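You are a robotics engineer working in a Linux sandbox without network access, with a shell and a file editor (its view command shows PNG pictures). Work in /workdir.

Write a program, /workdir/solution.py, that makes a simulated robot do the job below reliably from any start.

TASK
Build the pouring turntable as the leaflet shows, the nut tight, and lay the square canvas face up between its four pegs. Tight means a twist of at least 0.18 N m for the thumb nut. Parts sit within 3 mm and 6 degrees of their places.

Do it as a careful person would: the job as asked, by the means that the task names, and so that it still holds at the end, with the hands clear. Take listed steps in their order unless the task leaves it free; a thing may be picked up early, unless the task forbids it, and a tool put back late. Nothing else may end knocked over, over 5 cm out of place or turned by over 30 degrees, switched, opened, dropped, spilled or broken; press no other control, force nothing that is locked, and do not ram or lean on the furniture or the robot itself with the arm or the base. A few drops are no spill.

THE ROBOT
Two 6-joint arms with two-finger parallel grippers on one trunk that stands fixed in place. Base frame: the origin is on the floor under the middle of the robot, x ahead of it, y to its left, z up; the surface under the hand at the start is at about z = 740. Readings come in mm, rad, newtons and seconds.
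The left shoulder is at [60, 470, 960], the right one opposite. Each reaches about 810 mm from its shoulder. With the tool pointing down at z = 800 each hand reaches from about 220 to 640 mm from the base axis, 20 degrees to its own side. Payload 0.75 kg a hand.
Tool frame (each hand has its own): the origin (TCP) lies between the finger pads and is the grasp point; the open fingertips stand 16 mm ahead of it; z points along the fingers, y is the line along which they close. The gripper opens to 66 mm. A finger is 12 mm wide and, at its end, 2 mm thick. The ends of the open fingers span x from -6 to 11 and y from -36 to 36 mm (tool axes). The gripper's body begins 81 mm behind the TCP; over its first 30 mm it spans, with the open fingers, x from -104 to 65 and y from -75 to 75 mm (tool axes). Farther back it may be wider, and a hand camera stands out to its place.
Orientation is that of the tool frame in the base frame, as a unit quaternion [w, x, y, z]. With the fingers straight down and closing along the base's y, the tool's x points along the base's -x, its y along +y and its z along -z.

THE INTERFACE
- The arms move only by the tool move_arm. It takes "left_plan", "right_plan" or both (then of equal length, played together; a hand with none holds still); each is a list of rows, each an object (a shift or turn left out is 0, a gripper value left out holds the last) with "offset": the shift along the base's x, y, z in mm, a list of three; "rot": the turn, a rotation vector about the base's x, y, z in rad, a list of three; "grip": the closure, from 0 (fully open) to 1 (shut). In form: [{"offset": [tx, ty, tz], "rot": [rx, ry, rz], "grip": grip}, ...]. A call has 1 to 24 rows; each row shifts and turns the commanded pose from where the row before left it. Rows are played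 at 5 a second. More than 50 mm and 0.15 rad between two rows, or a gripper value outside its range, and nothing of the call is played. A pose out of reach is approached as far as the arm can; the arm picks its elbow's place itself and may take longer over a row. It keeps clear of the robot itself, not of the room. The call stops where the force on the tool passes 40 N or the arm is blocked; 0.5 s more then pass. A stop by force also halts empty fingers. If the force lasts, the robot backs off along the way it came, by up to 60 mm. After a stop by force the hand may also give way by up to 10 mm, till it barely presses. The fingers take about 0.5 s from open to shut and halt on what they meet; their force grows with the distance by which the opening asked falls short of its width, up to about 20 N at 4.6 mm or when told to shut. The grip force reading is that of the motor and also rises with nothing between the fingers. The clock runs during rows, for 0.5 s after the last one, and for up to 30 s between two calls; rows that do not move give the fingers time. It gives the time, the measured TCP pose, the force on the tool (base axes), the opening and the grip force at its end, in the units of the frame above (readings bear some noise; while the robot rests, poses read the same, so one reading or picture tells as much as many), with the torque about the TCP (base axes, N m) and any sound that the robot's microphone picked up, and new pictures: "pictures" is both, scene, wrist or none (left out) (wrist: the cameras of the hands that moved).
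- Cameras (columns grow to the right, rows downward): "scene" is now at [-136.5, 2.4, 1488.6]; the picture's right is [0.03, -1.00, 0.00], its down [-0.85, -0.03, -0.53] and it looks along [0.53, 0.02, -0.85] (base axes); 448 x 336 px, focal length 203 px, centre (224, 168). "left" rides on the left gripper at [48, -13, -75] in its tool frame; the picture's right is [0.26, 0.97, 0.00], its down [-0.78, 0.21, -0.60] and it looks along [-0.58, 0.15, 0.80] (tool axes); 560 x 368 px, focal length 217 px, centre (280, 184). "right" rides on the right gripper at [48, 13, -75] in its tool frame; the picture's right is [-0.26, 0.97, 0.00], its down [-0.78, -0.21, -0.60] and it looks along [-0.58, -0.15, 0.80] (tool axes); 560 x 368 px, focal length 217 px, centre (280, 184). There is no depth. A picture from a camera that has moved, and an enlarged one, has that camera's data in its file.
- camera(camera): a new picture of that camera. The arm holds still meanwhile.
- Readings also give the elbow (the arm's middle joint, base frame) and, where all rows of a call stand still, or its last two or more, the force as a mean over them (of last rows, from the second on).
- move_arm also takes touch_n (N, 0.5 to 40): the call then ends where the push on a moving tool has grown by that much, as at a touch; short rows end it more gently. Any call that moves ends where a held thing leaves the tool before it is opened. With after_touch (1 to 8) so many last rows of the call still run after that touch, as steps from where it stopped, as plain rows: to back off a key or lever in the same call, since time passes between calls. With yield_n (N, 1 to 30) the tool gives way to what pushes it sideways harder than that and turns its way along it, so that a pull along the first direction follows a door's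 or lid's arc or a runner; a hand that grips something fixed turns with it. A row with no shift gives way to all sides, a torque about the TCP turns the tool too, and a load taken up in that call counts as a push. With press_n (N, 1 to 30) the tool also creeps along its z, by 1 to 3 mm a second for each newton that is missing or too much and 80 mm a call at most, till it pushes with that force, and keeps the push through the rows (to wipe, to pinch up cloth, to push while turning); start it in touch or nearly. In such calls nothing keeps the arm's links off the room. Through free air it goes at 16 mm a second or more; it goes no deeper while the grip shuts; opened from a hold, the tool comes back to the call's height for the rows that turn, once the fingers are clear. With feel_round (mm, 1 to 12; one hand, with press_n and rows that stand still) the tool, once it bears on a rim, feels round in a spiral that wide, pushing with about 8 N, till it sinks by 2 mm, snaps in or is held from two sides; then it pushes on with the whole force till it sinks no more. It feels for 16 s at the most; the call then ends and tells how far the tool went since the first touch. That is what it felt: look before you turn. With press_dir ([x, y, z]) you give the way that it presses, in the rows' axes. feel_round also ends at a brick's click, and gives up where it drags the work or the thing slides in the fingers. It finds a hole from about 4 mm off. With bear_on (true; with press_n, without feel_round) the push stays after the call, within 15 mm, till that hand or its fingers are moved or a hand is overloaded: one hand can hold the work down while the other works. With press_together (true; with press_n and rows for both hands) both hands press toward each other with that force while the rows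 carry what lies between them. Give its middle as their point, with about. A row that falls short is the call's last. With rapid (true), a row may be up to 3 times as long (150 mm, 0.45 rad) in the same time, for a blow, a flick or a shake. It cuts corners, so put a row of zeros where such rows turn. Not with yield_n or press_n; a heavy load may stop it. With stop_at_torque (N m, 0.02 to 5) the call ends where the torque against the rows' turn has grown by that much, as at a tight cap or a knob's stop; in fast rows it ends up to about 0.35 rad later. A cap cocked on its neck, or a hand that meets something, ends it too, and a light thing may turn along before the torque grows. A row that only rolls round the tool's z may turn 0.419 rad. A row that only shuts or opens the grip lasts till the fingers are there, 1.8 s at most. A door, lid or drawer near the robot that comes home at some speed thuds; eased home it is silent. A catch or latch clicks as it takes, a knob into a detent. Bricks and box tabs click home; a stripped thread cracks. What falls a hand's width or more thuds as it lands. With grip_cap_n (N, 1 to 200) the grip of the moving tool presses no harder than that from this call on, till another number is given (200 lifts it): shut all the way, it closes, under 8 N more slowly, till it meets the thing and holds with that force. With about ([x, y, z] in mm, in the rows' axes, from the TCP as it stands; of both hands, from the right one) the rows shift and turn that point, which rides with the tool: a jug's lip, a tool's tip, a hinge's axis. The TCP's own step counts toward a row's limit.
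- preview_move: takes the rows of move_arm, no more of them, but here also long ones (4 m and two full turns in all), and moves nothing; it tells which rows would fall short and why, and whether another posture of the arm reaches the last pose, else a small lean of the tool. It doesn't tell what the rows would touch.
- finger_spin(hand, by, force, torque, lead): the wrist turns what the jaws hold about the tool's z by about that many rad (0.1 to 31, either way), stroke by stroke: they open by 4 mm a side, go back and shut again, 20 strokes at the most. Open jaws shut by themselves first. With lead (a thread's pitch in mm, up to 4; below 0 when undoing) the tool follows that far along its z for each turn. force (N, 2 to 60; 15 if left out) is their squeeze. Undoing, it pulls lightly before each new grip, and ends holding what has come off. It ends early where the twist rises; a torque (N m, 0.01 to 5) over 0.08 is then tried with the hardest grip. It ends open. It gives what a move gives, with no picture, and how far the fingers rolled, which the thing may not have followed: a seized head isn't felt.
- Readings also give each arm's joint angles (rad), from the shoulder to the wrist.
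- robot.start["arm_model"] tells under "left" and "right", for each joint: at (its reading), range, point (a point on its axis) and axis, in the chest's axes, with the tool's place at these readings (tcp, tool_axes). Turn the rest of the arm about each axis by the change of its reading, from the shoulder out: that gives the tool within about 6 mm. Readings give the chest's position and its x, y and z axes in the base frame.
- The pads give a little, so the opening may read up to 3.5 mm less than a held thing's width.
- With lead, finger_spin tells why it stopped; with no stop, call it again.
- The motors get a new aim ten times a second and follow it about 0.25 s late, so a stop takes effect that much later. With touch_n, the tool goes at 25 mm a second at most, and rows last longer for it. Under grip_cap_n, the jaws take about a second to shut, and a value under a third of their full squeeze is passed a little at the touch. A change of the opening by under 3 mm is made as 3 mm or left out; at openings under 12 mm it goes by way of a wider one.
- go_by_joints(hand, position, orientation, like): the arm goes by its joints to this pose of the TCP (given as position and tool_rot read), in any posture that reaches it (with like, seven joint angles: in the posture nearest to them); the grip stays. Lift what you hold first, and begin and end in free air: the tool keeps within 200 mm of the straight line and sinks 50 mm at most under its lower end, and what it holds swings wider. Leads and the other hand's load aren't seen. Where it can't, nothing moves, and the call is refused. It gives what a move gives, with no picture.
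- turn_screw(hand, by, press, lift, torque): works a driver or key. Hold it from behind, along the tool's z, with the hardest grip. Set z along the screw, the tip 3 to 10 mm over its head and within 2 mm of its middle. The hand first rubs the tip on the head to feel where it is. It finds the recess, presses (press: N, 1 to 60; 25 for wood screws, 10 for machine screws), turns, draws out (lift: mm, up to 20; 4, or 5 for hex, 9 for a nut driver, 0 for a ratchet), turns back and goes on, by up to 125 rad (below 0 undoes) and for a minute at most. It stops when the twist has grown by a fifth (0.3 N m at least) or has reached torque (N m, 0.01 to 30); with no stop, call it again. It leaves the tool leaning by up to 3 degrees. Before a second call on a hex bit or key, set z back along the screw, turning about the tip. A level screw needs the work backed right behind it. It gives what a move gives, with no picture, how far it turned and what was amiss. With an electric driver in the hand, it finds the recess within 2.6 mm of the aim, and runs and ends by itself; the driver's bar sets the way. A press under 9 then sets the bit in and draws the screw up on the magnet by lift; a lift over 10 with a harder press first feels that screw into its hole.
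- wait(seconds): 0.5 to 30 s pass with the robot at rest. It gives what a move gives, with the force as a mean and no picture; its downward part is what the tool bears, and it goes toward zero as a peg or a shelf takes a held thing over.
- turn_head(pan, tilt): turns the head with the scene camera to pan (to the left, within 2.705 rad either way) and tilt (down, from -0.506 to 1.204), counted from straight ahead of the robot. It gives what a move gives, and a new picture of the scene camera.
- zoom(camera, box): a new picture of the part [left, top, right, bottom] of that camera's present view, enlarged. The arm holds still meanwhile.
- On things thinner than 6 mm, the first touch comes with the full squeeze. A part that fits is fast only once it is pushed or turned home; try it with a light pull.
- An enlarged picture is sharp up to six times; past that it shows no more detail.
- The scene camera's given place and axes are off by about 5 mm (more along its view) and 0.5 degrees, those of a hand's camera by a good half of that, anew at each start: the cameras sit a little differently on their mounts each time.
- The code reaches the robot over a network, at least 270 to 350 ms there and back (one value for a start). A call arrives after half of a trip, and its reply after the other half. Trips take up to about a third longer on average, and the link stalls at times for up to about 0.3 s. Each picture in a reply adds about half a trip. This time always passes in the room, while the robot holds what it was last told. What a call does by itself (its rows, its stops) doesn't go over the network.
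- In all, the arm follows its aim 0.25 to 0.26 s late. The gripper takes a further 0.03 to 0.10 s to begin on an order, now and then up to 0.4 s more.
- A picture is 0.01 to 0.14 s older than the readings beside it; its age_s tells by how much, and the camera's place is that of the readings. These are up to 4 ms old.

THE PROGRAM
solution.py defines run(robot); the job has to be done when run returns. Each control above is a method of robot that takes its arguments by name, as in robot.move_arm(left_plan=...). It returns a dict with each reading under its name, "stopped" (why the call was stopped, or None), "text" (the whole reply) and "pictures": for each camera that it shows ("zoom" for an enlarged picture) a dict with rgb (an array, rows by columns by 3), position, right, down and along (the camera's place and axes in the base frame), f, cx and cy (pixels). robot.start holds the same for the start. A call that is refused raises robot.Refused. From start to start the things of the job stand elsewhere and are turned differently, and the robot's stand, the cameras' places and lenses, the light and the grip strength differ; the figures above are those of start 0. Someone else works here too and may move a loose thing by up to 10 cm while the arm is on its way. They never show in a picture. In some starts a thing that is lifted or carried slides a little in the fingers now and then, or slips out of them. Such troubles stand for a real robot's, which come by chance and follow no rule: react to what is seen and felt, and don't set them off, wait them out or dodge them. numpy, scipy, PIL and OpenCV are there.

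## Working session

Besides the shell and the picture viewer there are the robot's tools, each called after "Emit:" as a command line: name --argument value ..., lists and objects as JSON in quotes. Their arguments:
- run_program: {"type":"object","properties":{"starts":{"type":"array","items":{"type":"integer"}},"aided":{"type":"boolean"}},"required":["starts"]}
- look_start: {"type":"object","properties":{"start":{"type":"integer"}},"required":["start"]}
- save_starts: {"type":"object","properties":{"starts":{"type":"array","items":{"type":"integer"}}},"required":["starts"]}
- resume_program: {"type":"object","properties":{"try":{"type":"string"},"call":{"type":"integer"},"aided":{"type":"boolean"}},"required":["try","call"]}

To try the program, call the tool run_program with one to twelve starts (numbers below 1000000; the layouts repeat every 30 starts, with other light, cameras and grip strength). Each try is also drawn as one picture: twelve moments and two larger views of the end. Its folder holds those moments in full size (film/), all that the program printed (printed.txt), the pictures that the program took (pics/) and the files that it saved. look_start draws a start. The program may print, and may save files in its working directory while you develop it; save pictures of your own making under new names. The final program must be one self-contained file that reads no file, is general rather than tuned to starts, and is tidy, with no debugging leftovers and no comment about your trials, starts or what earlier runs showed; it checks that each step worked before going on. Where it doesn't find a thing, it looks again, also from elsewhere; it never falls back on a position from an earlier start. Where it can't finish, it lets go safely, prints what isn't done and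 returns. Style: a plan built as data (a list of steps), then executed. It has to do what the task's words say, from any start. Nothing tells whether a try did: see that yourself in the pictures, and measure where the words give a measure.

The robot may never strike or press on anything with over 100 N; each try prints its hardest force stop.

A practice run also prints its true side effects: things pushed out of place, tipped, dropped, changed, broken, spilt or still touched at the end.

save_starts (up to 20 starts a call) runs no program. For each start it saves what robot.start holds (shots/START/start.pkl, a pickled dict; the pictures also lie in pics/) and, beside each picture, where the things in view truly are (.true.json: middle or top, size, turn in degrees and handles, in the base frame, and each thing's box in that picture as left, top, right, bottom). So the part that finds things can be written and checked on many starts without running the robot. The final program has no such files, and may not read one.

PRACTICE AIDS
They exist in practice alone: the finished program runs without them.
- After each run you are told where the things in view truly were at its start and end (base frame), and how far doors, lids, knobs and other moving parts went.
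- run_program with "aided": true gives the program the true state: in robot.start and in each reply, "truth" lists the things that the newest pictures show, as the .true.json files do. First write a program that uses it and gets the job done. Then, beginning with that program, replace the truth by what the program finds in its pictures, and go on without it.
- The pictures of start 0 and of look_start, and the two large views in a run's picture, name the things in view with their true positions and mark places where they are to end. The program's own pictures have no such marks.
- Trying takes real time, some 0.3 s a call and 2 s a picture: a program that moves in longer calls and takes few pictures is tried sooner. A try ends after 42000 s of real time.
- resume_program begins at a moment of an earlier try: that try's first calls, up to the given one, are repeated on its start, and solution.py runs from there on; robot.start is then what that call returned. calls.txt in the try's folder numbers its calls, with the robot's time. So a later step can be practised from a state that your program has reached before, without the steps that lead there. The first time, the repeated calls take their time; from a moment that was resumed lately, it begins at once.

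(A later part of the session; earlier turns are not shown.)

```bash
cd /workdir; cat src/30_shapes.py src/50_world.py
```

```text
# ---------------------------------------------------------------- shapes

@dataclass
class Circle:
    radius: float
    z: float
    x: float = 0.0

    @property
    def length(self):
        return 2 * math.pi * self.radius

    def sample(self, s, eye):
        c, n = np.cos(2 * np.pi * s), np.sin(2 * np.pi * s)
        return np.c_[self.x + self.radius * c, self.radius * n, 0 * s + self.z], np.c_[-n, c, 0 * s]


@dataclass
class Line:
    a: tuple
    b: tuple

    @property
    def length(self):
        return math.dist(self.a, self.b)

    def sample(self, s, eye):
        along = np.subtract(self.b, self.a)
        return self.a + np.outer(s, along), np.tile(along / self.length, (len(s), 1))


@dataclass
class Cylinder:
    """An upright cylinder; as an edge, its two flanks."""
    radius: float
    low: float
    high: float

    @property
    def length(self):
        return 2 * (self.high - self.low)

    def sample(self, s, eye):
        half = math.acos(min(1.0, self.radius / max(math.hypot(eye[0], eye[1]), 1e-6)))
        angle = math.atan2(eye[1], eye[0]) + half * (-1.0) ** np.arange(len(s))
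        points = np.c_[self.radius * np.cos(angle), self.radius * np.sin(angle),
                       self.low + s * (self.high - self.low)]
        return points, np.tile([0, 0, 1.0], (len(s), 1))

    def hides(self, points, rays, grow):
        with np.errstate(all="ignore"):
            a, b = ((z - points[:, 2]) / rays[:, 2] for z in (self.low - grow, self.high + grow))
            rr, rp = (rays[:, :2] ** 2).sum(1), (rays[:, :2] * points[:, :2]).sum(1)
            root = np.sqrt(rp ** 2 - rr * ((points[:, :2] ** 2).sum(1) - (self.radius + grow) ** 2))
            enter = np.maximum(np.minimum(a, b), (-rp - root) / rr)
            leave = np.minimum(np.maximum(a, b), (-rp + root) / rr)
            return np.maximum(enter, 0) < np.minimum(leave, 1)

    def distance(self, points):
        out = np.c_[np.hypot(points[:, 0], points[:, 1]) - self.radius,
                    np.maximum(self.low - points[:, 2], points[:, 2] - self.high)]
        return np.linalg.norm(np.maximum(out, 0), axis=1) + np.minimum(out.max(1), 0)


class Convex:
    """The points p with normal . p <= offset for each of its faces."""

    def __init__(self, faces):
        faces = np.array(faces, float)
        faces /= np.linalg.norm(faces[:, :3], axis=1)[:, None]
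        self.normals, self.offsets = faces[:, :3], faces[:, 3]

    def hides(self, points, rays, grow):
        rate = rays @ self.normals.T
        rate[np.abs(rate) < 1e-9] = 1e-9
        cross = (self.offsets + grow - points @ self.normals.T) / rate
        return np.where(rate < 0, cross, 0).max(1).clip(0) < np.where(rate > 0, cross, 1).min(1).clip(None, 1)

    def distance(self, points):
        return (points @ self.normals.T - self.offsets).max(1)


def box(x0, x1, y0, y1, z0, z1):
    return Convex([(-1, 0, 0, -x0), (1, 0, 0, x1), (0, -1, 0, -y0), (0, 1, 0, y1),
                   (0, 0, -1, -z0), (0, 0, 1, z1)])


def rectangle(x0, x1, y0, y1, z):
    corners = [(x0, y0, z), (x1, y0, z), (x1, y1, z), (x0, y1, z), (x0, y0, z)]
    return [Line(a, b) for a, b in itertools.pairwise(corners)]


@dataclass
class Shape:
    """A thing in its own frame, whose origin lies in the middle of its underside."""
    edges: list
    solids: list
    colour: str = ""
    face: tuple = ()        # the face that shows the colour: half length, half width, height
    inner: float = 0.0      # within this radius that face shows something else
    period: float = 0.0     # the turn after which it looks the same; 0 for a round thing
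    height: float = 0.0
    rests: tuple = ()       # the tilts at which it may lie when it has fallen over

    @property
    def radius(self):
        return math.hypot(*self.face[:2]) if self.period else self.face[0]

    def covers(self, x, y, grow=0.0):
        """Which places lie on the face, widened by grow."""
        if self.period:
            return (np.abs(x) <= self.face[0] + grow) & (np.abs(y) <= self.face[1] + grow)
        return np.hypot(x, y) <= self.face[0] + grow


def slab(half_length, half_width, height, colour, period=math.pi):
    extent = (-half_length, half_length, -half_width, half_width)
    return Shape(rectangle(*extent, height), [box(*extent, 0, height)], colour,
                 (half_length, half_width, height), period=period, height=height)


def ring(radius, height, bore, colour, flanks=True):
    body = Cylinder(radius, 0, height)
    edges = [Circle(radius, height), Circle(bore, height)] + ([Circle(radius, 0), body] if flanks else [])
    return Shape(edges, [body], colour, (radius, radius, height), bore, height=height)


HOLE_REACH = 82.0       # from the middle of a cross arm to its end holes
END_HOLES = [Circle(4.3, 14, x) for x in (-HOLE_REACH, HOLE_REACH)]

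SHAPES = {
    "foot": Shape([Circle(70, 10), Circle(70, 0), Circle(12, 24), Circle(12, 30), Cylinder(12, 24, 30),
                   Cylinder(5, 30, 60.5), Circle(5, 60.5), Circle(3.5, 62)],
                  [Cylinder(70, 0, 10), Cylinder(50, 10, 14.5), Cylinder(30, 14.5, 19.5), Cylinder(12, 19.5, 30),
                   Cylinder(5, 30, 60.5), Cylinder(3.5, 60.5, 62)], "dark", (70, 70, 20), 14, height=62),
    "bearing": ring(17.5, 11, 5.3, "grey", flanks=False),
    "hub": Shape([Circle(24, 28), Circle(24, 0), Cylinder(24, 0, 28), Cylinder(4, 28, 50), Circle(3, 51)],
                 [Cylinder(24, 0, 28), Cylinder(4, 28, 50)], "dark", (24, 24, 28), 6, height=51,
                 rests=(1.57, 2.3)),
    "stud": Shape([Cylinder(4, 28, 50), Circle(3, 51)], [Cylinder(4, 28, 50), Cylinder(3, 50, 51)], face=(5, 5, 51), height=51),
    "blue arm": Shape(rectangle(-100, -15.6, -15, 15, 14) + rectangle(15.6, 100, -15, 15, 14) + END_HOLES
                      + [Circle(4.5, 6.7)] + [Line((-100, y, 0), (100, y, 0)) for y in (-15, 15)]
                      + [Line((-15.6, y, 6.7), (15.6, y, 6.7)) for y in (-15, 15)],
                      [box(-100, -15.6, -15, 15, 0, 14), box(15.6, 100, -15, 15, 0, 14),
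                       box(-16, 16, -15, 15, 0, 6.7)], "blue", (100, 15, 14), 6, math.pi, 14),
    "pink arm": Shape(rectangle(-100, 100, -15, 15, 14) + END_HOLES + [Circle(4.5, 14)],
                      [box(-100, 100, -15, 15, 0, 14)], "pink", (100, 15, 14), 6, math.pi, 14),
    "washer": ring(12, 2, 4.3, "grey", flanks=False),
    "nut": ring(13.8, 11, 4.25, "brass", flanks=False),
    "peg": Shape([Circle(14, 24), Circle(14, 12), Cylinder(14, 12, 24), Cylinder(6, 24, 34), Circle(6, 34),
                  Circle(6, 24), Circle(2, 38), Cylinder(4, 1, 12), Circle(3.5, 0)],
                 [Cylinder(14, 12, 24), Cylinder(6, 24, 34), Cylinder(4, 0, 12), Cylinder(2, 34, 38)],
                 "yellow", (14, 14, 24), height=38, rests=(0.84, 1.57, 2.24)),
    "canvas": Shape(rectangle(-75, 75, -75, 75, 17) + rectangle(-75, 75, -75, 75, 0)
                    + [Line((x, y, 0), (x, y, 17)) for x in (-75, 75) for y in (-75, 75)],
                    [box(-75, 75, -75, 75, 0, 17)], "white", (75, 75, 17), 0, math.pi / 2, 17),
    "stand": slab(30, 65, 40, "wood"),
    "peg block": slab(105, 20, 16, "wood"),
    "washer board": slab(55, 28, 8, "wood"),
    "rib": slab(4, 21, 8, "wood"),
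    "leaflet": Shape([Line((0, -210, 4), (0, 210, 4))] + [Line((0, y, 4), (143, y, 264)) for y in (-210, 210)],
                     [Convex([(-260, 0, 143, 143 * 4), (1, 0, 0, 195), (0, -1, 0, 210), (0, 1, 0, 210),
                              (0, 0, 1, 266)])], "grey", (30, 210, 4), period=2 * math.pi, height=266),
    "spinning hand": Shape([], [Cylinder(35, 85, 145), Cylinder(62, 145, 180), Cylinder(82, 180, 198),
                                Cylinder(110, 198, 400)], face=(110, 110, 0), height=400),
    "deck": Shape([], [box(-400, 178, -700, 700, 0, 96)], face=(2000, 2000, 0)),
}


def gripper_shape(gap):
    """A gripper in the tool's frame, with the edges of its fingertips."""
    edges = []
    solids = [box(-33, 33, -75, 75, -115, -81), box(38, 63, -25, 25, -100, -86),
              box(-104, -45, -26, 26, -165, -98), box(-40, 40, -40, 40, -235, -115)]
    for s in (-1, 1):
        y = gap / 2
        inner, outer = np.array([-2.5, s * y, 16]), np.array([7.2, s * (y + 1.5), 16])
        edges += [Line(inner, (7.2, s * y, 16)),
                  Line(inner, inner + 25 * np.array([-0.34, s * 0.095, -1])),
                  Line(outer, outer + 25 * np.array([0.2, s * 0.435, -1]))]
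        solids.append(Convex([(0, 0, 1, 16), (0, 0, -1, 80), (0, -s, 0, -y),
                              (0, s, 0.435, y + 1.5 + 0.435 * 16),
                              (-1, 0, 0.34, 2.5 + 0.34 * 16), (1, 0, 0.2, 7.2 + 0.2 * 16)]))
        solids.append(box(0, 30, *sorted((s * (y + 10), s * (y + 45))), -81, -49))
    return Shape(edges, solids, face=(110, 110, 0), height=235)


def lattice(*ranges):
    """Points on the surface of a box that is given as (from, to, count) for each axis."""
    points = np.stack(np.meshgrid(*(np.linspace(*r) for r in ranges)), -1).reshape(-1, 3)
    return points[((points == points.min(0)) | (points == points.max(0))).any(1)]


def finger_points(gap):
    sections = []
    for back, s in itertools.product((0, 4, 9, 15, 22, 30, 39, 49, 60, 72, 85), (-1, 1)):
        wide = min(back, 64)
        sections.append(lattice((-2.7 - 0.34 * wide, 7.4 + 0.2 * wide + 8 * (back > 60), 4),
                                (s * gap / 2, s * (gap / 2 + 2 + 0.435 * wide), 2 if back < 20 else 3),
                                (16 - back, 16 - back, 1)))
    return np.vstack(sections)


def body_points(side):
    """The gripper's rail, its two cameras and the wrist, in the tool's frame."""
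    y = -13 if side == "left" else 13
    return np.vstack([lattice((-33, 33, 5), (-75, 75, 11), (-115, -81, 3)),
                      lattice((38, 63, 3), (y - 12, y + 12, 3), (-92, -66, 3)),
                      lattice((-104, -45, 5), (-26, 26, 4), (-165, -98, 4)),
                      lattice((-40, 40, 4), (-40, 40, 4), (-235, -115, 6))])


def shape_points(shape):
    """Points all over a thing's edges."""
    counts = [max(4, int(edge.length / 9)) for edge in shape.edges]
    points = np.vstack([edge.sample((np.arange(n) + 0.5) / n, (1e3, 0, 0))[0]
                        for edge, n in zip(shape.edges, counts)])
    top = points[points[:, 2] == shape.face[2]]
    return np.vstack([points, top * [1, 1, 0]]) if len(shape.solids) == 1 else points


def lying(shape, angle):
    """The pose of a round thing that lies tipped by this angle, with its body over the origin."""
    body = shape.solids[0]
    rise = body.radius * math.sin(angle) + (body.high - body.low) / 2 * abs(math.cos(angle))
    return shift(z=rise) @ turn_y(angle) @ shift(z=-(body.low + body.high) / 2)


# ---------------------------------------------------------------- the estimate of the world

class Frame:
    """A pose, known up to a twist in its own axes, that rides on a parent frame."""

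    def __init__(self, world, parent, local, spread):
        self.world, self.parent, self.local = world, parent, local
        self.slots = world.add(self, spread)

    @property
    def pose(self):
        return self.local if self.parent is None else self.parent.pose @ self.local

    def jacobian(self):
        """How the frame moves, as a twist in the base frame, with each entry of the filter."""
        J = np.zeros((6, len(self.world.covariance))) if self.parent is None else self.parent.jacobian()
        J[:, self.slots] += adjoint(self.pose)
        return J

    def correct(self, change):
        self.local = self.local @ from_twist(change)


class Flange:
    """Where an arm truly ends: its base is shifted and its joints read off by fixed amounts."""

    def __init__(self, world, arm):
        self.world, self.arm, self.local = world, arm, np.zeros(9)
        self.slots = world.add(self, [5, 5, 5, 0.012, 0.015, 0.025, 0.045, 0.045, 0.05])
        self.key = self.known = None

    def state(self):
        key = (self.arm.q.tobytes(), self.local.tobytes())
        if key != self.key:
            q, base = self.arm.q + self.local[3:], self.local[:3]
            self.key = key
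            self.known = pose(t=base) @ self.arm.kinematics.tool(q), self.arm.kinematics.jacobian(q, -base)
        return self.known

    @property
    def pose(self):
        return self.state()[0]

    def jacobian(self):
        J = np.zeros((6, len(self.world.covariance)))
        J[:, self.slots] = np.c_[np.eye(6)[:, :3], self.state()[1]]
        return J

    def correct(self, change):
        self.local = self.local + change


class Thing(Frame):
    def __init__(self, world, name, shape, parent=None):
        super().__init__(world, parent, np.eye(4), np.zeros(6))
        self.name, self.shape, self.known = name, shape, parent is not None
        self.makes_way = parent is not None     # true of a gripper that is not busy

    @property
    def root(self):
        """The lowest of the things that this one is mounted on."""
        return self.parent.root if isinstance(self.parent, Thing) else self


@dataclass
class Match:
    """How a thing's model fits a picture."""
    score: float = 0.0
    seen: float = 0.0       # the share of its edges that is in view
    surprise: float = 0.0   # how far it is from where it was expected, in standard deviations
    good: bool = False
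    pose: np.ndarray = None

    def __bool__(self):
        return bool(self.good)


class World:
    """The Kalman filter over all frames."""

    def __init__(self):
        self.frames, self.things, self.covariance = [], [], np.zeros((0, 0))

    def add(self, frame, spread):
        old = len(self.covariance)
        self.covariance = np.pad(self.covariance, (0, len(spread)))
        self.covariance[old:, old:] = np.diag(np.square(spread))
        self.frames.append(frame)
        if isinstance(frame, Thing):
            self.things.append(frame)
        return slice(old, old + len(spread))

    def loosen(self, frame, spread, axes=None):
        """Adds doubt about a frame; axes is the pose, in that frame, in which spread is meant."""
        A = np.eye(len(spread)) if axes is None else adjoint(axes)
        self.covariance[frame.slots, frame.slots] += A @ np.diag(np.square(spread)) @ A.T

    def put(self, thing, parent, local, spread, axes=None):
        """Gives a thing a new place, forgetting the old one."""
        thing.parent, thing.local, thing.known = parent, local, True
        self.covariance[thing.slots] = self.covariance[:, thing.slots] = 0
        self.loosen(thing, spread, axes)

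    def hand_over(self, thing, parent):
        """Lets a thing ride on another frame from where it is."""
        T, J = thing.pose, thing.jacobian()
        F = np.eye(len(self.covariance))
        F[thing.slots] = adjoint(inverse(T)) @ (J if parent is None else J - parent.jacobian())
        self.covariance = F @ self.covariance @ F.T
        thing.parent, thing.local = parent, T if parent is None else inverse(parent.pose) @ T

    def pin(self, thing, axis, value, spread):
        """Takes in that one coordinate of a thing on its parent is known."""
        column = self.covariance[:, thing.slots.start + axis]
        gain = column / (column[thing.slots.start + axis] + spread ** 2)
        self.covariance = self.covariance - np.outer(gain, column)
        self.restore(self.snapshot(), gain * (value - thing.local[axis, 3]))

    def fade(self, frame, spread, keep):
        """Lets a frame's estimate fade toward none, with that spread."""
        frame.local = from_twist(keep * to_twist(frame.local))
        self.covariance[frame.slots] *= keep
        self.covariance[:, frame.slots] *= keep
        self.loosen(frame, np.array(spread) * math.sqrt(1 - keep ** 2))

    def snapshot(self):
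        return [frame.local for frame in self.frames]

    def restore(self, snapshot, change=None):
        for frame, local in zip(self.frames, snapshot):
            frame.local = local
            if change is not None:
                frame.correct(change[frame.slots])

    @staticmethod
    def relative(thing, other):
        """How the thing moves against another frame, in its own axes, with each entry of the filter."""
        return adjoint(inverse(thing.pose)) @ (thing.jacobian() - other.jacobian())

    def in_sight(self, view, points, skip=()):
        """Which points of the base frame are in the picture and not behind something."""
        camera = view.camera.pose
        visible = view.shows(apply(inverse(camera), points))
        for other in self.things:
            if other in skip or not other.known or not visible.any():
                continue
            back = inverse(other.pose)
            near, eye = apply(back, points[visible]), apply(back, camera[:3, 3])
            rays = eye - near
            share = np.clip(-(near * rays).sum(1) / (rays * rays).sum(1), 0, 1)
            if np.linalg.norm(near + share[:, None] * rays, axis=1).min() > other.shape.radius + other.shape.height:
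                continue
            grow = 1.0 if other.name == "gripper" else -0.12
            visible[visible] = ~np.any([solid.hides(near, rays, grow) for solid in other.shape.solids], 0)
        return visible

    def outline(self, view, thing):
        """Points and tangents of the thing's edges that should be seen, and their share of all."""
        T = thing.pose
        eye = apply(inverse(T), view.camera.pose[:3, 3])
        density = view.focal / max(np.linalg.norm(eye), 30) / 4
        counts = [int(np.clip(edge.length * density, 4, 70)) for edge in thing.shape.edges]
        samples = [edge.sample((np.arange(n) + 0.5) / n, eye) for edge, n in zip(thing.shape.edges, counts)]
        points, tangents = (np.vstack(part) for part in zip(*samples))
        if thing.name == "gripper":
            facing = np.ones(len(points), bool)
        else:
            facing = ~np.any([solid.hides(points, eye - points, -0.12) for solid in thing.shape.solids], 0)
        lengths = np.repeat([edge.length / n for edge, n in zip(thing.shape.edges, counts)], counts)[facing]
        points, tangents = points[facing], tangents[facing]
        visible = self.in_sight(view, apply(T, points), skip=[thing])
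        return points[visible], tangents[visible], lengths[visible].sum() / (lengths.sum() + 1e-9)

    @staticmethod
    def linearise(view, M, points, tangents):
        """Pixels and normals of edge points, and how the pixels move with a twist of the thing."""
        at = apply(M, points)
        lens = np.zeros((len(at), 2, 3))
        lens[:, 0, 0] = lens[:, 1, 1] = 1
        lens[:, :, 2] = -at[:, :2] / at[:, 2:]
        lens = lens * (view.focal / at[:, 2])[:, None, None] @ M[:3, :3]
        along = np.einsum("nij,nj->ni", lens, tangents)
        normals = np.c_[-along[:, 1], along[:, 0]] / (np.linalg.norm(along, axis=1)[:, None] + 1e-9)
        motion = np.concatenate([lens, np.cross(points[:, None], lens)], axis=2)
        return view.project(at), normals, motion, np.einsum("ni,nij->nj", normals, motion)

    @staticmethod
    def sweep(view, pixels, normals, motion, rows, doubt):
        """Searches the likely twists on a grid; gives the best and the grid's step in pixels."""
        values, vectors = np.linalg.eigh(doubt)
        root = vectors * np.sqrt(np.maximum(values, 0))
        _, spreads, ways = np.linalg.svd(rows @ root / math.sqrt(len(rows)), full_matrices=False)
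        spreads, ways = spreads[:6], ways[:6]
        if spreads[0] < 1.5:
            return None, 0.0
        step = 1.5
        while np.prod(2 * np.floor(3.2 * spreads / step) + 1) > 6000:
            step *= 1.25
        ranges = [np.arange(-n, n + 1) * step / max(s, 1e-9)
                  for s, n in zip(spreads, np.floor(3.2 * spreads / step))]
        grid = np.stack(np.meshgrid(*ranges), -1).reshape(-1, len(ranges))
        grid = grid[np.linalg.norm(grid, axis=1) < 3.6]
        twists = grid @ ways @ root.T
        some = np.linspace(0, len(pixels) - 1, min(len(pixels), 200)).astype(int)
        moved = pixels[some] + np.einsum("nij,kj->kni", motion[some], twists)
        support = view.edge_support(moved, normals[some], min(6, max(1, round(step * 0.6))))
        return twists[(support - 0.006 * (grid ** 2).sum(1)).argmax()], step

    def align(self, view, things):
        """Finds roughly how a camera stands, from all these things at once."""
        for _ in range(3):
            parts = []
            for thing in things:
                points, tangents, _ = self.outline(view, thing)
                if len(points) >= 8:
                    M, H = inverse(view.camera.pose) @ thing.pose, self.relative(thing, view.camera)
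                    pixels, normals, motion, rows = self.linearise(view, M, points, tangents)
                    parts.append((pixels, normals, motion @ H, rows @ H))
            if len(parts) < 3:
                return
            pixels, normals, motion, rows = map(np.concatenate, zip(*parts))
            P = self.covariance
            if ((rows @ P) * rows).sum(1).mean() < 4 ** 2:
                return
            change, step = self.sweep(view, pixels, normals, motion, rows, P)
            information = rows.T @ rows / len(rows) / (0.7 * step) ** 2
            self.restore(self.snapshot(), change)
            P = np.linalg.solve(np.eye(len(P)) + P @ information, P)
            self.covariance = (P + P.T) / 2

    def fit(self, view, thing, search=None, commit=True):
        """Fits the thing's edges to a picture and, if they fit, learns from it.

        search is the spread of the search in the thing's axes, if not that of the filter.
        """
        points, tangents, seen = self.outline(view, thing)
        if len(points) < 12 or (seen < 0.15 and thing.parent is None):
            return Match()
        eye = apply(inverse(thing.pose), view.camera.pose[:3, 3])
        pixel = np.linalg.norm(eye) / view.focal
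        size = min(thing.shape.radius, 40)
        slack = np.diag([0.05 ** 2 + (0.15 * pixel) ** 2] * 3 + [(0.1 / size) ** 2 + (0.3 * pixel / size) ** 2] * 3)
        slack[:3, :3] += np.outer(eye, eye) * ((0.02 ** 2 + (0.15 * pixel) ** 2) / size ** 2)
        slack += np.diag(np.square(view.camera.SLACK))
        before, P = self.snapshot(), self.covariance
        change, own = np.zeros(len(P)), np.zeros(6)
        H = self.relative(thing, view.camera)
        doubt = H @ P @ H.T + slack if search is None else np.diag(np.square(search))
        spreads, sweeps = [2.5, 1.8, 1.3, 1.0, 1.0], 3
        while spreads:
            M = inverse(view.camera.pose) @ thing.pose @ from_twist(own)
            pixels, normals, motion, rows = self.linearise(view, M, points, tangents)
            twist, step = self.sweep(view, pixels, normals, motion, rows, doubt) if sweeps else (None, 0)
            if twist is not None:
                information = rows.T @ rows / len(rows) / (0.4 * step) ** 2
                pull = information @ twist
                doubt = doubt @ np.linalg.inv(np.eye(6) + information / 4 @ doubt)
                sweeps -= 1
            else:
                sweeps, spread = 0, spreads.pop(0)
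                distance, weight = view.nearest_edges(pixels, normals, spread)
                information = rows.T @ (rows * weight[:, None]) / spread ** 2
                pull = rows.T @ (weight * distance) / spread ** 2
            H = self.relative(thing, view.camera)
            prior = H @ P @ H.T + slack
            gain = np.linalg.inv(np.eye(6) + information @ prior)
            push = gain @ (pull + information @ (H @ change + own))
            change, own = P @ H.T @ push, slack @ push
            self.restore(before, change)
            if sweeps or len(spreads) == 3:
                points, tangents, _ = self.outline(view, thing)
                if len(points) < 12:
                    self.restore(before)
                    return Match(seen=seen)
        match = Match(float(weight.mean()), seen, math.sqrt(max(push @ prior @ push, 0)), pose=thing.pose)
        any_colour = thing.shape.colour in METALS and (search is None or match.score > 0.72)
        match.good = match.score > 0.33 and match.surprise < 6 and (any_colour or self.has_colour(view, thing))
        if match.good and commit:
            P = P - P @ H.T @ gain @ information @ H @ P
            self.covariance = (P + P.T) / 2
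        else:
            self.restore(before)
        return match

    def has_colour(self, view, thing):
        shape = thing.shape
        if not shape.colour or thing.name == "leaflet":
            return True
        x, y = np.mgrid[-1:1:11j, -1:1:11j].reshape(2, -1) * np.array(shape.face[:2])[:, None]
        on_face = shape.covers(x, y, -1.5) & (np.hypot(x, y) > shape.inner + 1)
        points = apply(thing.pose, np.c_[x, y, 0 * x + shape.face[2]][on_face])
        points = points[self.in_sight(view, points)]
        return len(points) < 6 or shows_colour(view.colours(points), shape.colour, False).mean() > 0.4

    def balance(self, view):
        """Sets a picture's colour gains by the bare table; False if too little of it is seen."""
        camera = view.camera.pose
        pixels = np.mgrid[0.05:0.95:24j, 0.05:0.95:16j].reshape(2, -1).T * view.size
        rays = np.c_[(pixels - view.centre) / view.focal, np.ones(len(pixels))] @ camera[:3, :3].T
        rays = rays[rays[:, 2] < -0.1]
        points = camera[:3, 3] + rays * ((TABLE + 0.5 - camera[2, 3]) / rays[:, 2:])
        points = points[(np.abs(points[:, 0] - 410) < 210) & (np.abs(points[:, 1]) < 480)]
        points = points[self.in_sight(view, points)]
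        if len(points) < 30:
            return False
        view.gains = np.ones(3)
        view.gains = np.array([140, 95, 65]) / np.maximum(np.median(view.colours(points), 0), 5)
        return True

    def candidates(self, view, thing, level):
        """Places at which a thing that stands on that level might be, by its colour, best first."""
        shape = thing.shape
        cell = 1.5 if shape.radius < 30 else 3.0
        x, y = np.mgrid[150:798:cell, -552:552:cell]
        points = np.stack([x, y, np.full(x.shape, level + shape.face[2] + 0.5)], -1)
        eye, stride = view.camera.pose[:3, 3], round(6 / cell)
        some = points[stride // 2::stride, stride // 2::stride]
        rays = some.reshape(-1, 3) - eye
        supports = [other for other in self.things if other.shape.colour == "wood"]
        valid = self.in_sight(view, eye + rays * (TABLE - eye[2]) / rays[:, 2:], skip=supports + [thing])
        valid &= view.focal > 0.42 * np.linalg.norm(rays, axis=1)
        valid = np.kron(valid.reshape(some.shape[:2]), np.ones((stride, stride), bool)).ravel()
        points = points.reshape(-1, 3)
        valid[valid] = view.shows(apply(inverse(view.camera.pose), points[valid]))
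        if valid.sum() < 50:
            return []
        hit = np.zeros(x.size, np.float32)
        hit[valid] = shows_colour(view.colours(points[valid]), shape.colour, True)
        if hit.sum() * cell ** 2 < 0.5 * shape.face[0] * shape.face[1]:
            return []
        hit, valid = hit.reshape(x.shape), valid.reshape(x.shape).astype(np.float32)
        rim = min(20, 0.3 * shape.radius + 3)
        half = int((shape.radius + 2 * rim) / cell)
        u, v = np.mgrid[-half:half + 1, -half:half + 1] * cell
        best, yaws = np.full(x.shape, -1.0), np.zeros(x.shape)
        angles = np.arange(0, shape.period, 8 / shape.radius) if shape.period else [0.0]
        for yaw in np.arange(-0.5, 0.5, 0.03) if thing.name == "leaflet" else angles:
            a, b = u * math.cos(yaw) + v * math.sin(yaw), v * math.cos(yaw) - u * math.sin(yaw)
            inside = shape.covers(a, b) & (np.hypot(a, b) >= shape.inner)
            around = shape.covers(a, b, rim + 2) & ~shape.covers(a, b, 2)
            if thing.name == "leaflet":
                inside, around = inside & (a > 0), (inside & (a < -3)) | (around & (a > 0) & (a < shape.face[0]))
            (sum_in, seen_in), (sum_out, seen_out) = (
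                [cv2.filter2D(image, -1, (mask / mask.sum()).astype(np.float32), borderType=cv2.BORDER_CONSTANT)
                 for image in (hit, valid)] for mask in (inside, around))
            score = sum_in / (seen_in + 0.03) - 0.8 * sum_out / (seen_out + 0.03)
            score = np.where(seen_in > 0.45, score, -1)
            yaws[score > best] = yaw
            best = np.maximum(best, score)
        found = []
        while len(found) < 4 and best.max() > 0.3:
            at = np.unravel_index(best.argmax(), best.shape)
            found.append(shift(x[at], y[at], level) @ turn_z(yaws[at]))
            best[np.hypot(x - x[at], y - y[at]) < shape.radius] = -1
        return found
```

```bash
cd /workdir; cat src/40_vision.py src/60_hand.py
```

```text
# ---------------------------------------------------------------- pictures

def camera_pose(picture):
    u, _, v = np.linalg.svd(np.array([picture["right"], picture["down"], picture["along"]], float).T)
    return pose(u @ v, picture["position"])


METALS = ("grey", "brass")     # they mirror, so their colour may fail


def shows_colour(rgb, colour, strict):
    """Which of these colours, scaled so that the table is (140, 95, 65), belong to a class."""
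    r, g, b = np.moveaxis(np.log(np.maximum(rgb, 2)), -1, 0)
    red, warm, light = r - g, g - b, np.log(np.maximum(rgb.mean(-1), 2) / 100)
    wide = 0.17 if strict else 0.23
    neutral, golden = (np.abs(red - 0.05) < wide) & (np.abs(warm) < wide), warm - red > 0.45
    bright = light - 2.5 * (red - 0.35)
    return {"dark": lambda: (neutral | (light < -1)) & (light < (-0.25 if strict else 0.5)),
            "grey": lambda: neutral & (light > (-0.3 if strict else -1.0)),
            "white": lambda: neutral & (light > (0.3 if strict else 0.0)),
            "blue": lambda: red + warm < -0.4,
            "pink": lambda: red - warm > 0.5,
            "yellow": lambda: golden & (warm > 0.95) & (bright > 0) if strict else golden,
            "brass": lambda: golden & (bright < 0.1) if strict else warm - red > 0.2,
            "wood": lambda: (warm - red > (0.12 if strict else 0.06)) & (red > 0.1)}[colour]()


class View:
    """A picture together with the frame of the camera that took it."""

    def __init__(self, picture, camera):
        self.camera, self.rgb = camera, np.asarray(picture["rgb"], np.float32)
        self.focal, self.centre = picture["f"], np.array([picture["cx"], picture["cy"]]) - 0.5
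        self.size = np.array(self.rgb.shape[1::-1])
        self.smooth = cv2.GaussianBlur(self.rgb, (0, 0), 0.8)
        self.cache, self.gains = {}, np.ones(3)

    def project(self, points):
        """Pixels of points that are given in the camera's frame."""
        return self.centre + self.focal * points[:, :2] / np.maximum(points[:, 2:], 1.0)

    def shows(self, points, border=4):
        pixels = self.project(points)
        return (points[:, 2] > 20) & (pixels > border).all(1) & (pixels < self.size - 1 - border).all(1)

    def colours(self, points):
        """The colours at points of the base frame, which must be in the picture."""
        x, y = np.rint(self.project(apply(inverse(self.camera.pose), points))).astype(int).T
        return self.smooth[y, x] * self.gains

    def slopes(self, blur):
        if blur not in self.cache:
            image = cv2.GaussianBlur(self.rgb, (0, 0), blur) * blur / 8
            gx, gy = cv2.Sobel(image, -1, 1, 0), cv2.Sobel(image, -1, 0, 1)
            self.cache[blur] = np.dstack([(gx * gx).sum(2), (gx * gy).sum(2), (gy * gy).sum(2)])
        return self.cache[blur]

    def edge_support(self, pixels, normals, blur):
        """How well each set of pixels lies on edges that run across the normals."""
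        x, y = np.moveaxis(np.clip(np.rint(pixels), 0, self.size - 1).astype(int), -1, 0)
        g = self.slopes(blur)[y, x]
        across = (g * np.c_[normals[:, 0] ** 2, 2 * normals.prod(1), normals[:, 1] ** 2]).sum(-1)
        along = g[..., 0] + g[..., 2] - across
        strength = np.maximum(np.sqrt(np.abs(across)) - np.sqrt(np.abs(along)), 0)
        return (strength / (strength + 6)).mean(-1)

    def nearest_edges(self, pixels, normals, spread):
        """The distance along each normal to the likeliest edge, and its weight."""
        steps = np.arange(-int(3 * spread + 3), int(3 * spread + 3) + 0.1, 0.5)
        tangents = np.c_[normals[:, 1], -normals[:, 0]]
        profile = 0
        for aside in (-1.5, 0, 1.5):
            at = ((pixels + aside * tangents)[:, None] + steps[:, None] * normals[:, None]).astype(np.float32)
            profile = profile + cv2.remap(self.smooth, at[..., 0], at[..., 1], cv2.INTER_LINEAR,
                                          borderMode=cv2.BORDER_REPLICATE) / 3
        slope = np.linalg.norm(profile[:, 2:] - profile[:, :-2], axis=2)
        a, b, c = slope[:, :-2], slope[:, 1:-1], slope[:, 2:]
        peak = (b >= a) & (b > c) & (b > 2)
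        distance = steps[2:-2] + 0.25 * (a - c) / np.minimum(a - 2 * b + c, -1e-6) * peak
        weight = peak * b / (b + 6) * np.exp(-0.5 * (distance / spread) ** 2)
        best = np.arange(len(pixels)), weight.argmax(1)
        return distance[best], weight[best]


# ---------------------------------------------------------------- cameras and hands

PAD = np.array([1.8, 0.0, 12.0])    # the middle of the pads' gripping part, in the tool's frame


class Camera(Frame):
    """A camera, a little off its given mount."""

    SLACK = [4, 4, 1, 0.01, 0.01, 0.02]     # how far a fit to one of its pictures may be off

    def __init__(self, world, robot, name, parent, local, spread):
        super().__init__(world, parent, local, spread)
        self.robot, self.name, self.gains = robot, name, np.ones(3)
        self.wide = View(robot.start["pictures"][name], self)

    def frame_points(self, points, border):
        """The part of the picture that holds these points."""
        pixels, size = self.wide.project(apply(inverse(self.pose), points)), self.wide.size
        low, high = np.clip(pixels.min(0) - border, 0, size), np.clip(pixels.max(0) + border, 0, size)
        extent = size * min(0.999, max(0.25, *((high - low) / size)))
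        corner = np.clip((low + high - extent) / 2, 0, size - extent - 1e-3)
        return np.r_[corner, corner + extent]

    def shoot(self, part=None):
        if part is None:
            reply = self.robot.camera(camera=self.name)
        else:
            reply = self.robot.zoom(camera=self.name, box=part.tolist())
        picture = next(iter(reply["pictures"].values()))
        self.note(camera_pose(picture))
        view = View(picture, self)
        if self.world.balance(view):
            self.gains = view.gains
        view.gains = self.gains
        return view

    def note(self, given):
        """Takes over the pose that the robot gives with a picture."""
        self.parent.local = given


class HandCamera(Camera):
    """It is placed by the arm's own readings, which are steadier than the pose given with a picture."""

    SLACK = [0] * 6

    def __init__(self, world, robot, arm, tool):
        self.arm, self.last = arm, arm.q
        mount = inverse(arm.kinematics.tool(arm.q)) @ camera_pose(robot.start["pictures"][arm.side])
        super().__init__(world, robot, arm.side, tool, mount, [3, 3, 3, 0.007, 0.007, 0.007])

    def note(self, given):
        self.world.fade(self.parent, Hand.PLAY, math.exp(-0.03 - np.linalg.norm(self.arm.q - self.last) / 3))
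        self.last = self.arm.q


class Hand:
    """An arm with its gripper and camera, handled by the poses that it truly takes."""

    PLAY = [1, 1, 1, 0.003, 0.003, 0.003]    # what the arm's calibration leaves unexplained
    OPEN = 66.0

    def __init__(self, world, robot, side):
        self.world, self.side, self.sign = world, side, 1 if side == "left" else -1
        self.arm = Arm(robot, side)
        self.kinematics = self.arm.kinematics
        self.flange = Flange(world, self.arm)
        self.tool = Frame(world, self.flange, np.eye(4), self.PLAY)
        self.camera = HandCamera(world, robot, self.arm, self.tool)
        self.gripper = Thing(world, "gripper", gripper_shape(self.arm.gap), self.tool)
        self.body, self.squeezing = body_points(side), False
        self.held = self.hold = None

    def true_pose(self, q):
        return pose(t=self.flange.local[:3]) @ self.kinematics.tool(q + self.flange.local[3:]) @ self.tool.local

    def joints_for(self, T):
        """The joint readings at which the tool truly has this pose; None if it cannot."""
        q = self.kinematics.solve(pose(t=-self.flange.local[:3]) @ T @ inverse(self.tool.local))
        if q is None:
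            return None
        q = q - self.flange.local[3:]
        return q if self.kinematics.margin(q) > 0.02 else None

    def joints_toward(self, T):
        """As joints_for, but drawn in toward the shoulder as far as is needed."""
        inward = -turn_z(self.bearing_of(T))[:3, 0]
        for pull in range(0, 200, 10):
            q = self.joints_for(pose(t=pull * inward) @ T)
            if q is not None:
                return q
        return None

    def bearing_of(self, T):
        """The direction from the shoulder to a pose, seen from above."""
        x, y = T[:2, 3] - self.kinematics.shoulder[:2]
        return math.atan2(y, x)

    def reach_to(self, T):
        return apart(T, self.kinematics.shoulder)

    def cloud(self, gap, load=None):
        """Points on the hand and its load in the tool's frame, each with the room that it needs."""
        points = np.vstack([finger_points(gap), self.body])
        margins = np.minimum(1.2 + 0.07 * (16 - points[:, 2]), 10)
        if load is not None:
            carried = apply(load.local, shape_points(load.shape))
            points, margins = np.vstack([points, carried]), np.r_[margins, np.full(len(carried), 2.0)]
        return points, margins

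    def set_gap(self, gap):
        self.squeezing = gap == 0
        if abs(gap - self.arm.gap) > 1:
            self.arm.play([{"grip": float(np.clip(1 - gap / self.OPEN, 0, 1))}, {}])
            self.gripper.shape = gripper_shape(self.arm.gap)

    def follow(self, path, speed=35.0, gap=None, **options):
        """Goes through these joint angles, and makes sure that nothing stopped it."""
        if gap is not None:
            self.set_gap(gap)
        stopped = self.arm.drive(path, speed, **options)
        if stopped:
            raise Trouble(f"the {self.side} hand was stopped: {stopped}")

    def go(self, goal, speed=12.0, **options):
        """Goes straight to a pose."""
        step = step_between(self.tool.pose, goal)
        count = math.ceil(max(np.linalg.norm(step[:3]) / 20, np.linalg.norm(step[3:]) / 0.1, 1))
        path = [self.joints_toward(stepped(self.tool.pose, share * step)) for share in np.arange(1, count + 1) / count]
        if any(q is None for q in path):
            raise Trouble(f"the {self.side} hand does not reach there")
        self.follow(path, speed, **options)

    def rise(self, height):
        self.go(shift(z=height) @ self.tool.pose)

    def withdraw(self):
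        """Takes a hand that is down among the things out: up with a load, else back along its fingers."""
        T = self.tool.pose
        if T[2, 3] < TABLE + 150:
            goal = shift(z=45) @ T if self.held else backed_off(T) if T[2, 2] > -0.6 else T @ shift(z=-50)
            self.nudge(goal[:3, 3] - T[:3, 3])

    def nudge(self, move, turn=(0, 0, 0), speed=8.0):
        """Shifts and turns the tool a little."""
        q = self.arm.q + self.flange.local[3:]
        J = self.kinematics.jacobian(q, self.kinematics.tool(q)[:3, 3])
        weights = np.array([1, 1, 1, 200, 200, 200])
        change = np.linalg.solve((J.T * weights ** 2) @ J + 9 * np.eye(6), (J.T * weights ** 2) @ np.r_[move, turn])
        self.follow([self.arm.q + change], speed)

    def trim(self, move, sink=0.0):
        """Shifts the fingertips sideways by the wrist alone, which sticks least, while the arm sinks."""
        axis, move = self.tool.pose[:3, 2], np.clip(move[:2], -8, 8)
        move = np.r_[move, -(move @ axis[:2]) / axis[2]]
        stopped = self.arm.play([{"offset": (move - (0, 0, sink)).tolist(),
                                  "rot": (np.cross(axis, move) / Kinematics.HAND).tolist()}])
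        if stopped:
            raise Trouble(f"the {self.side} hand was stopped: {stopped}")

    def roll(self, angle, lead=0.0):
        """Rolls the last joint alone to this angle, rising by lead for each turn; gives the reason if stopped."""
        axis = self.arm.command(self.arm.q + self.arm.lead)[:3, 2]
        count = math.ceil(abs(angle - self.arm.q[5]) / 0.14) or 1
        step = (angle - self.arm.q[5]) / count
        row = {"rot": (step * axis).tolist(), "offset": [0, 0, lead * step / (2 * math.pi)]}
        return self.arm.play([row] * count)

    def feel_in(self):
        """Feels round for the hole under the held thing."""
        self.arm.play([{}], press_n=3, press_dir=[0, 0, -1], feel_round=3)
        self.arm.relax()

    def push(self, goal, force):
        """Goes to a pose, pushes there with this force and eases off; gives how far it stayed above the pose."""
        q = self.joints_for(goal)
        if q is None:
            raise Trouble(f"the {self.side} hand cannot push there")
        self.follow([q] + [q + self.arm.lead_for(q, force, PAD)] * 5, speed=4)
        short = self.tool.pose[2, 3] - goal[2, 3]
        dlog('   push', step_between(goal, self.tool.pose)[:3], self.arm.force)
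        self.arm.relax()
        return short

    def haul(self, goal):
        """Goes to a pose against a drag, leading by as much as that takes."""
        self.go(goal, speed=8)
        for _ in range(4):
            short = step_between(self.tool.pose, goal)[:3] * (1, 1, 0)
            if np.linalg.norm(short) < 8 or np.linalg.norm(self.arm.force) > 26:
                return
            way = short / np.linalg.norm(short)
            lead = self.arm.lead_for(self.arm.q, min(8, 0.3 * np.linalg.norm(short)) * way, PAD)
            dlog('   haul', short, self.arm.force)
            self.arm.play(self.arm.rows([self.arm.q + self.arm.lead, self.arm.q + self.arm.lead + lead], 6))

    def hover(self, goal, within=2.5):
        """Corrects the tool's pose with the whole arm, ending on a way down."""
        for _ in range(3):
            error = step_between(self.tool.pose, goal)
            if math.hypot(*error[:2]) < within and -3 < error[2] < 2 and np.linalg.norm(error[3:]) < 0.02:
                return
            self.nudge(error[:3] * 0.9, error[3:])

    def settle(self, goal, within=0.8):
        """Brings the tool down to a goal that is near; gives the shift that is left."""
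        for _ in range(8):
            error = step_between(self.tool.pose, goal)[:3]
            if math.hypot(*error[:2]) < within and error[2] > -0.9:
                break
            self.trim(0.85 * error, np.clip(-0.8 * error[2], 0, 4))
        return step_between(self.tool.pose, goal)[:3]
```

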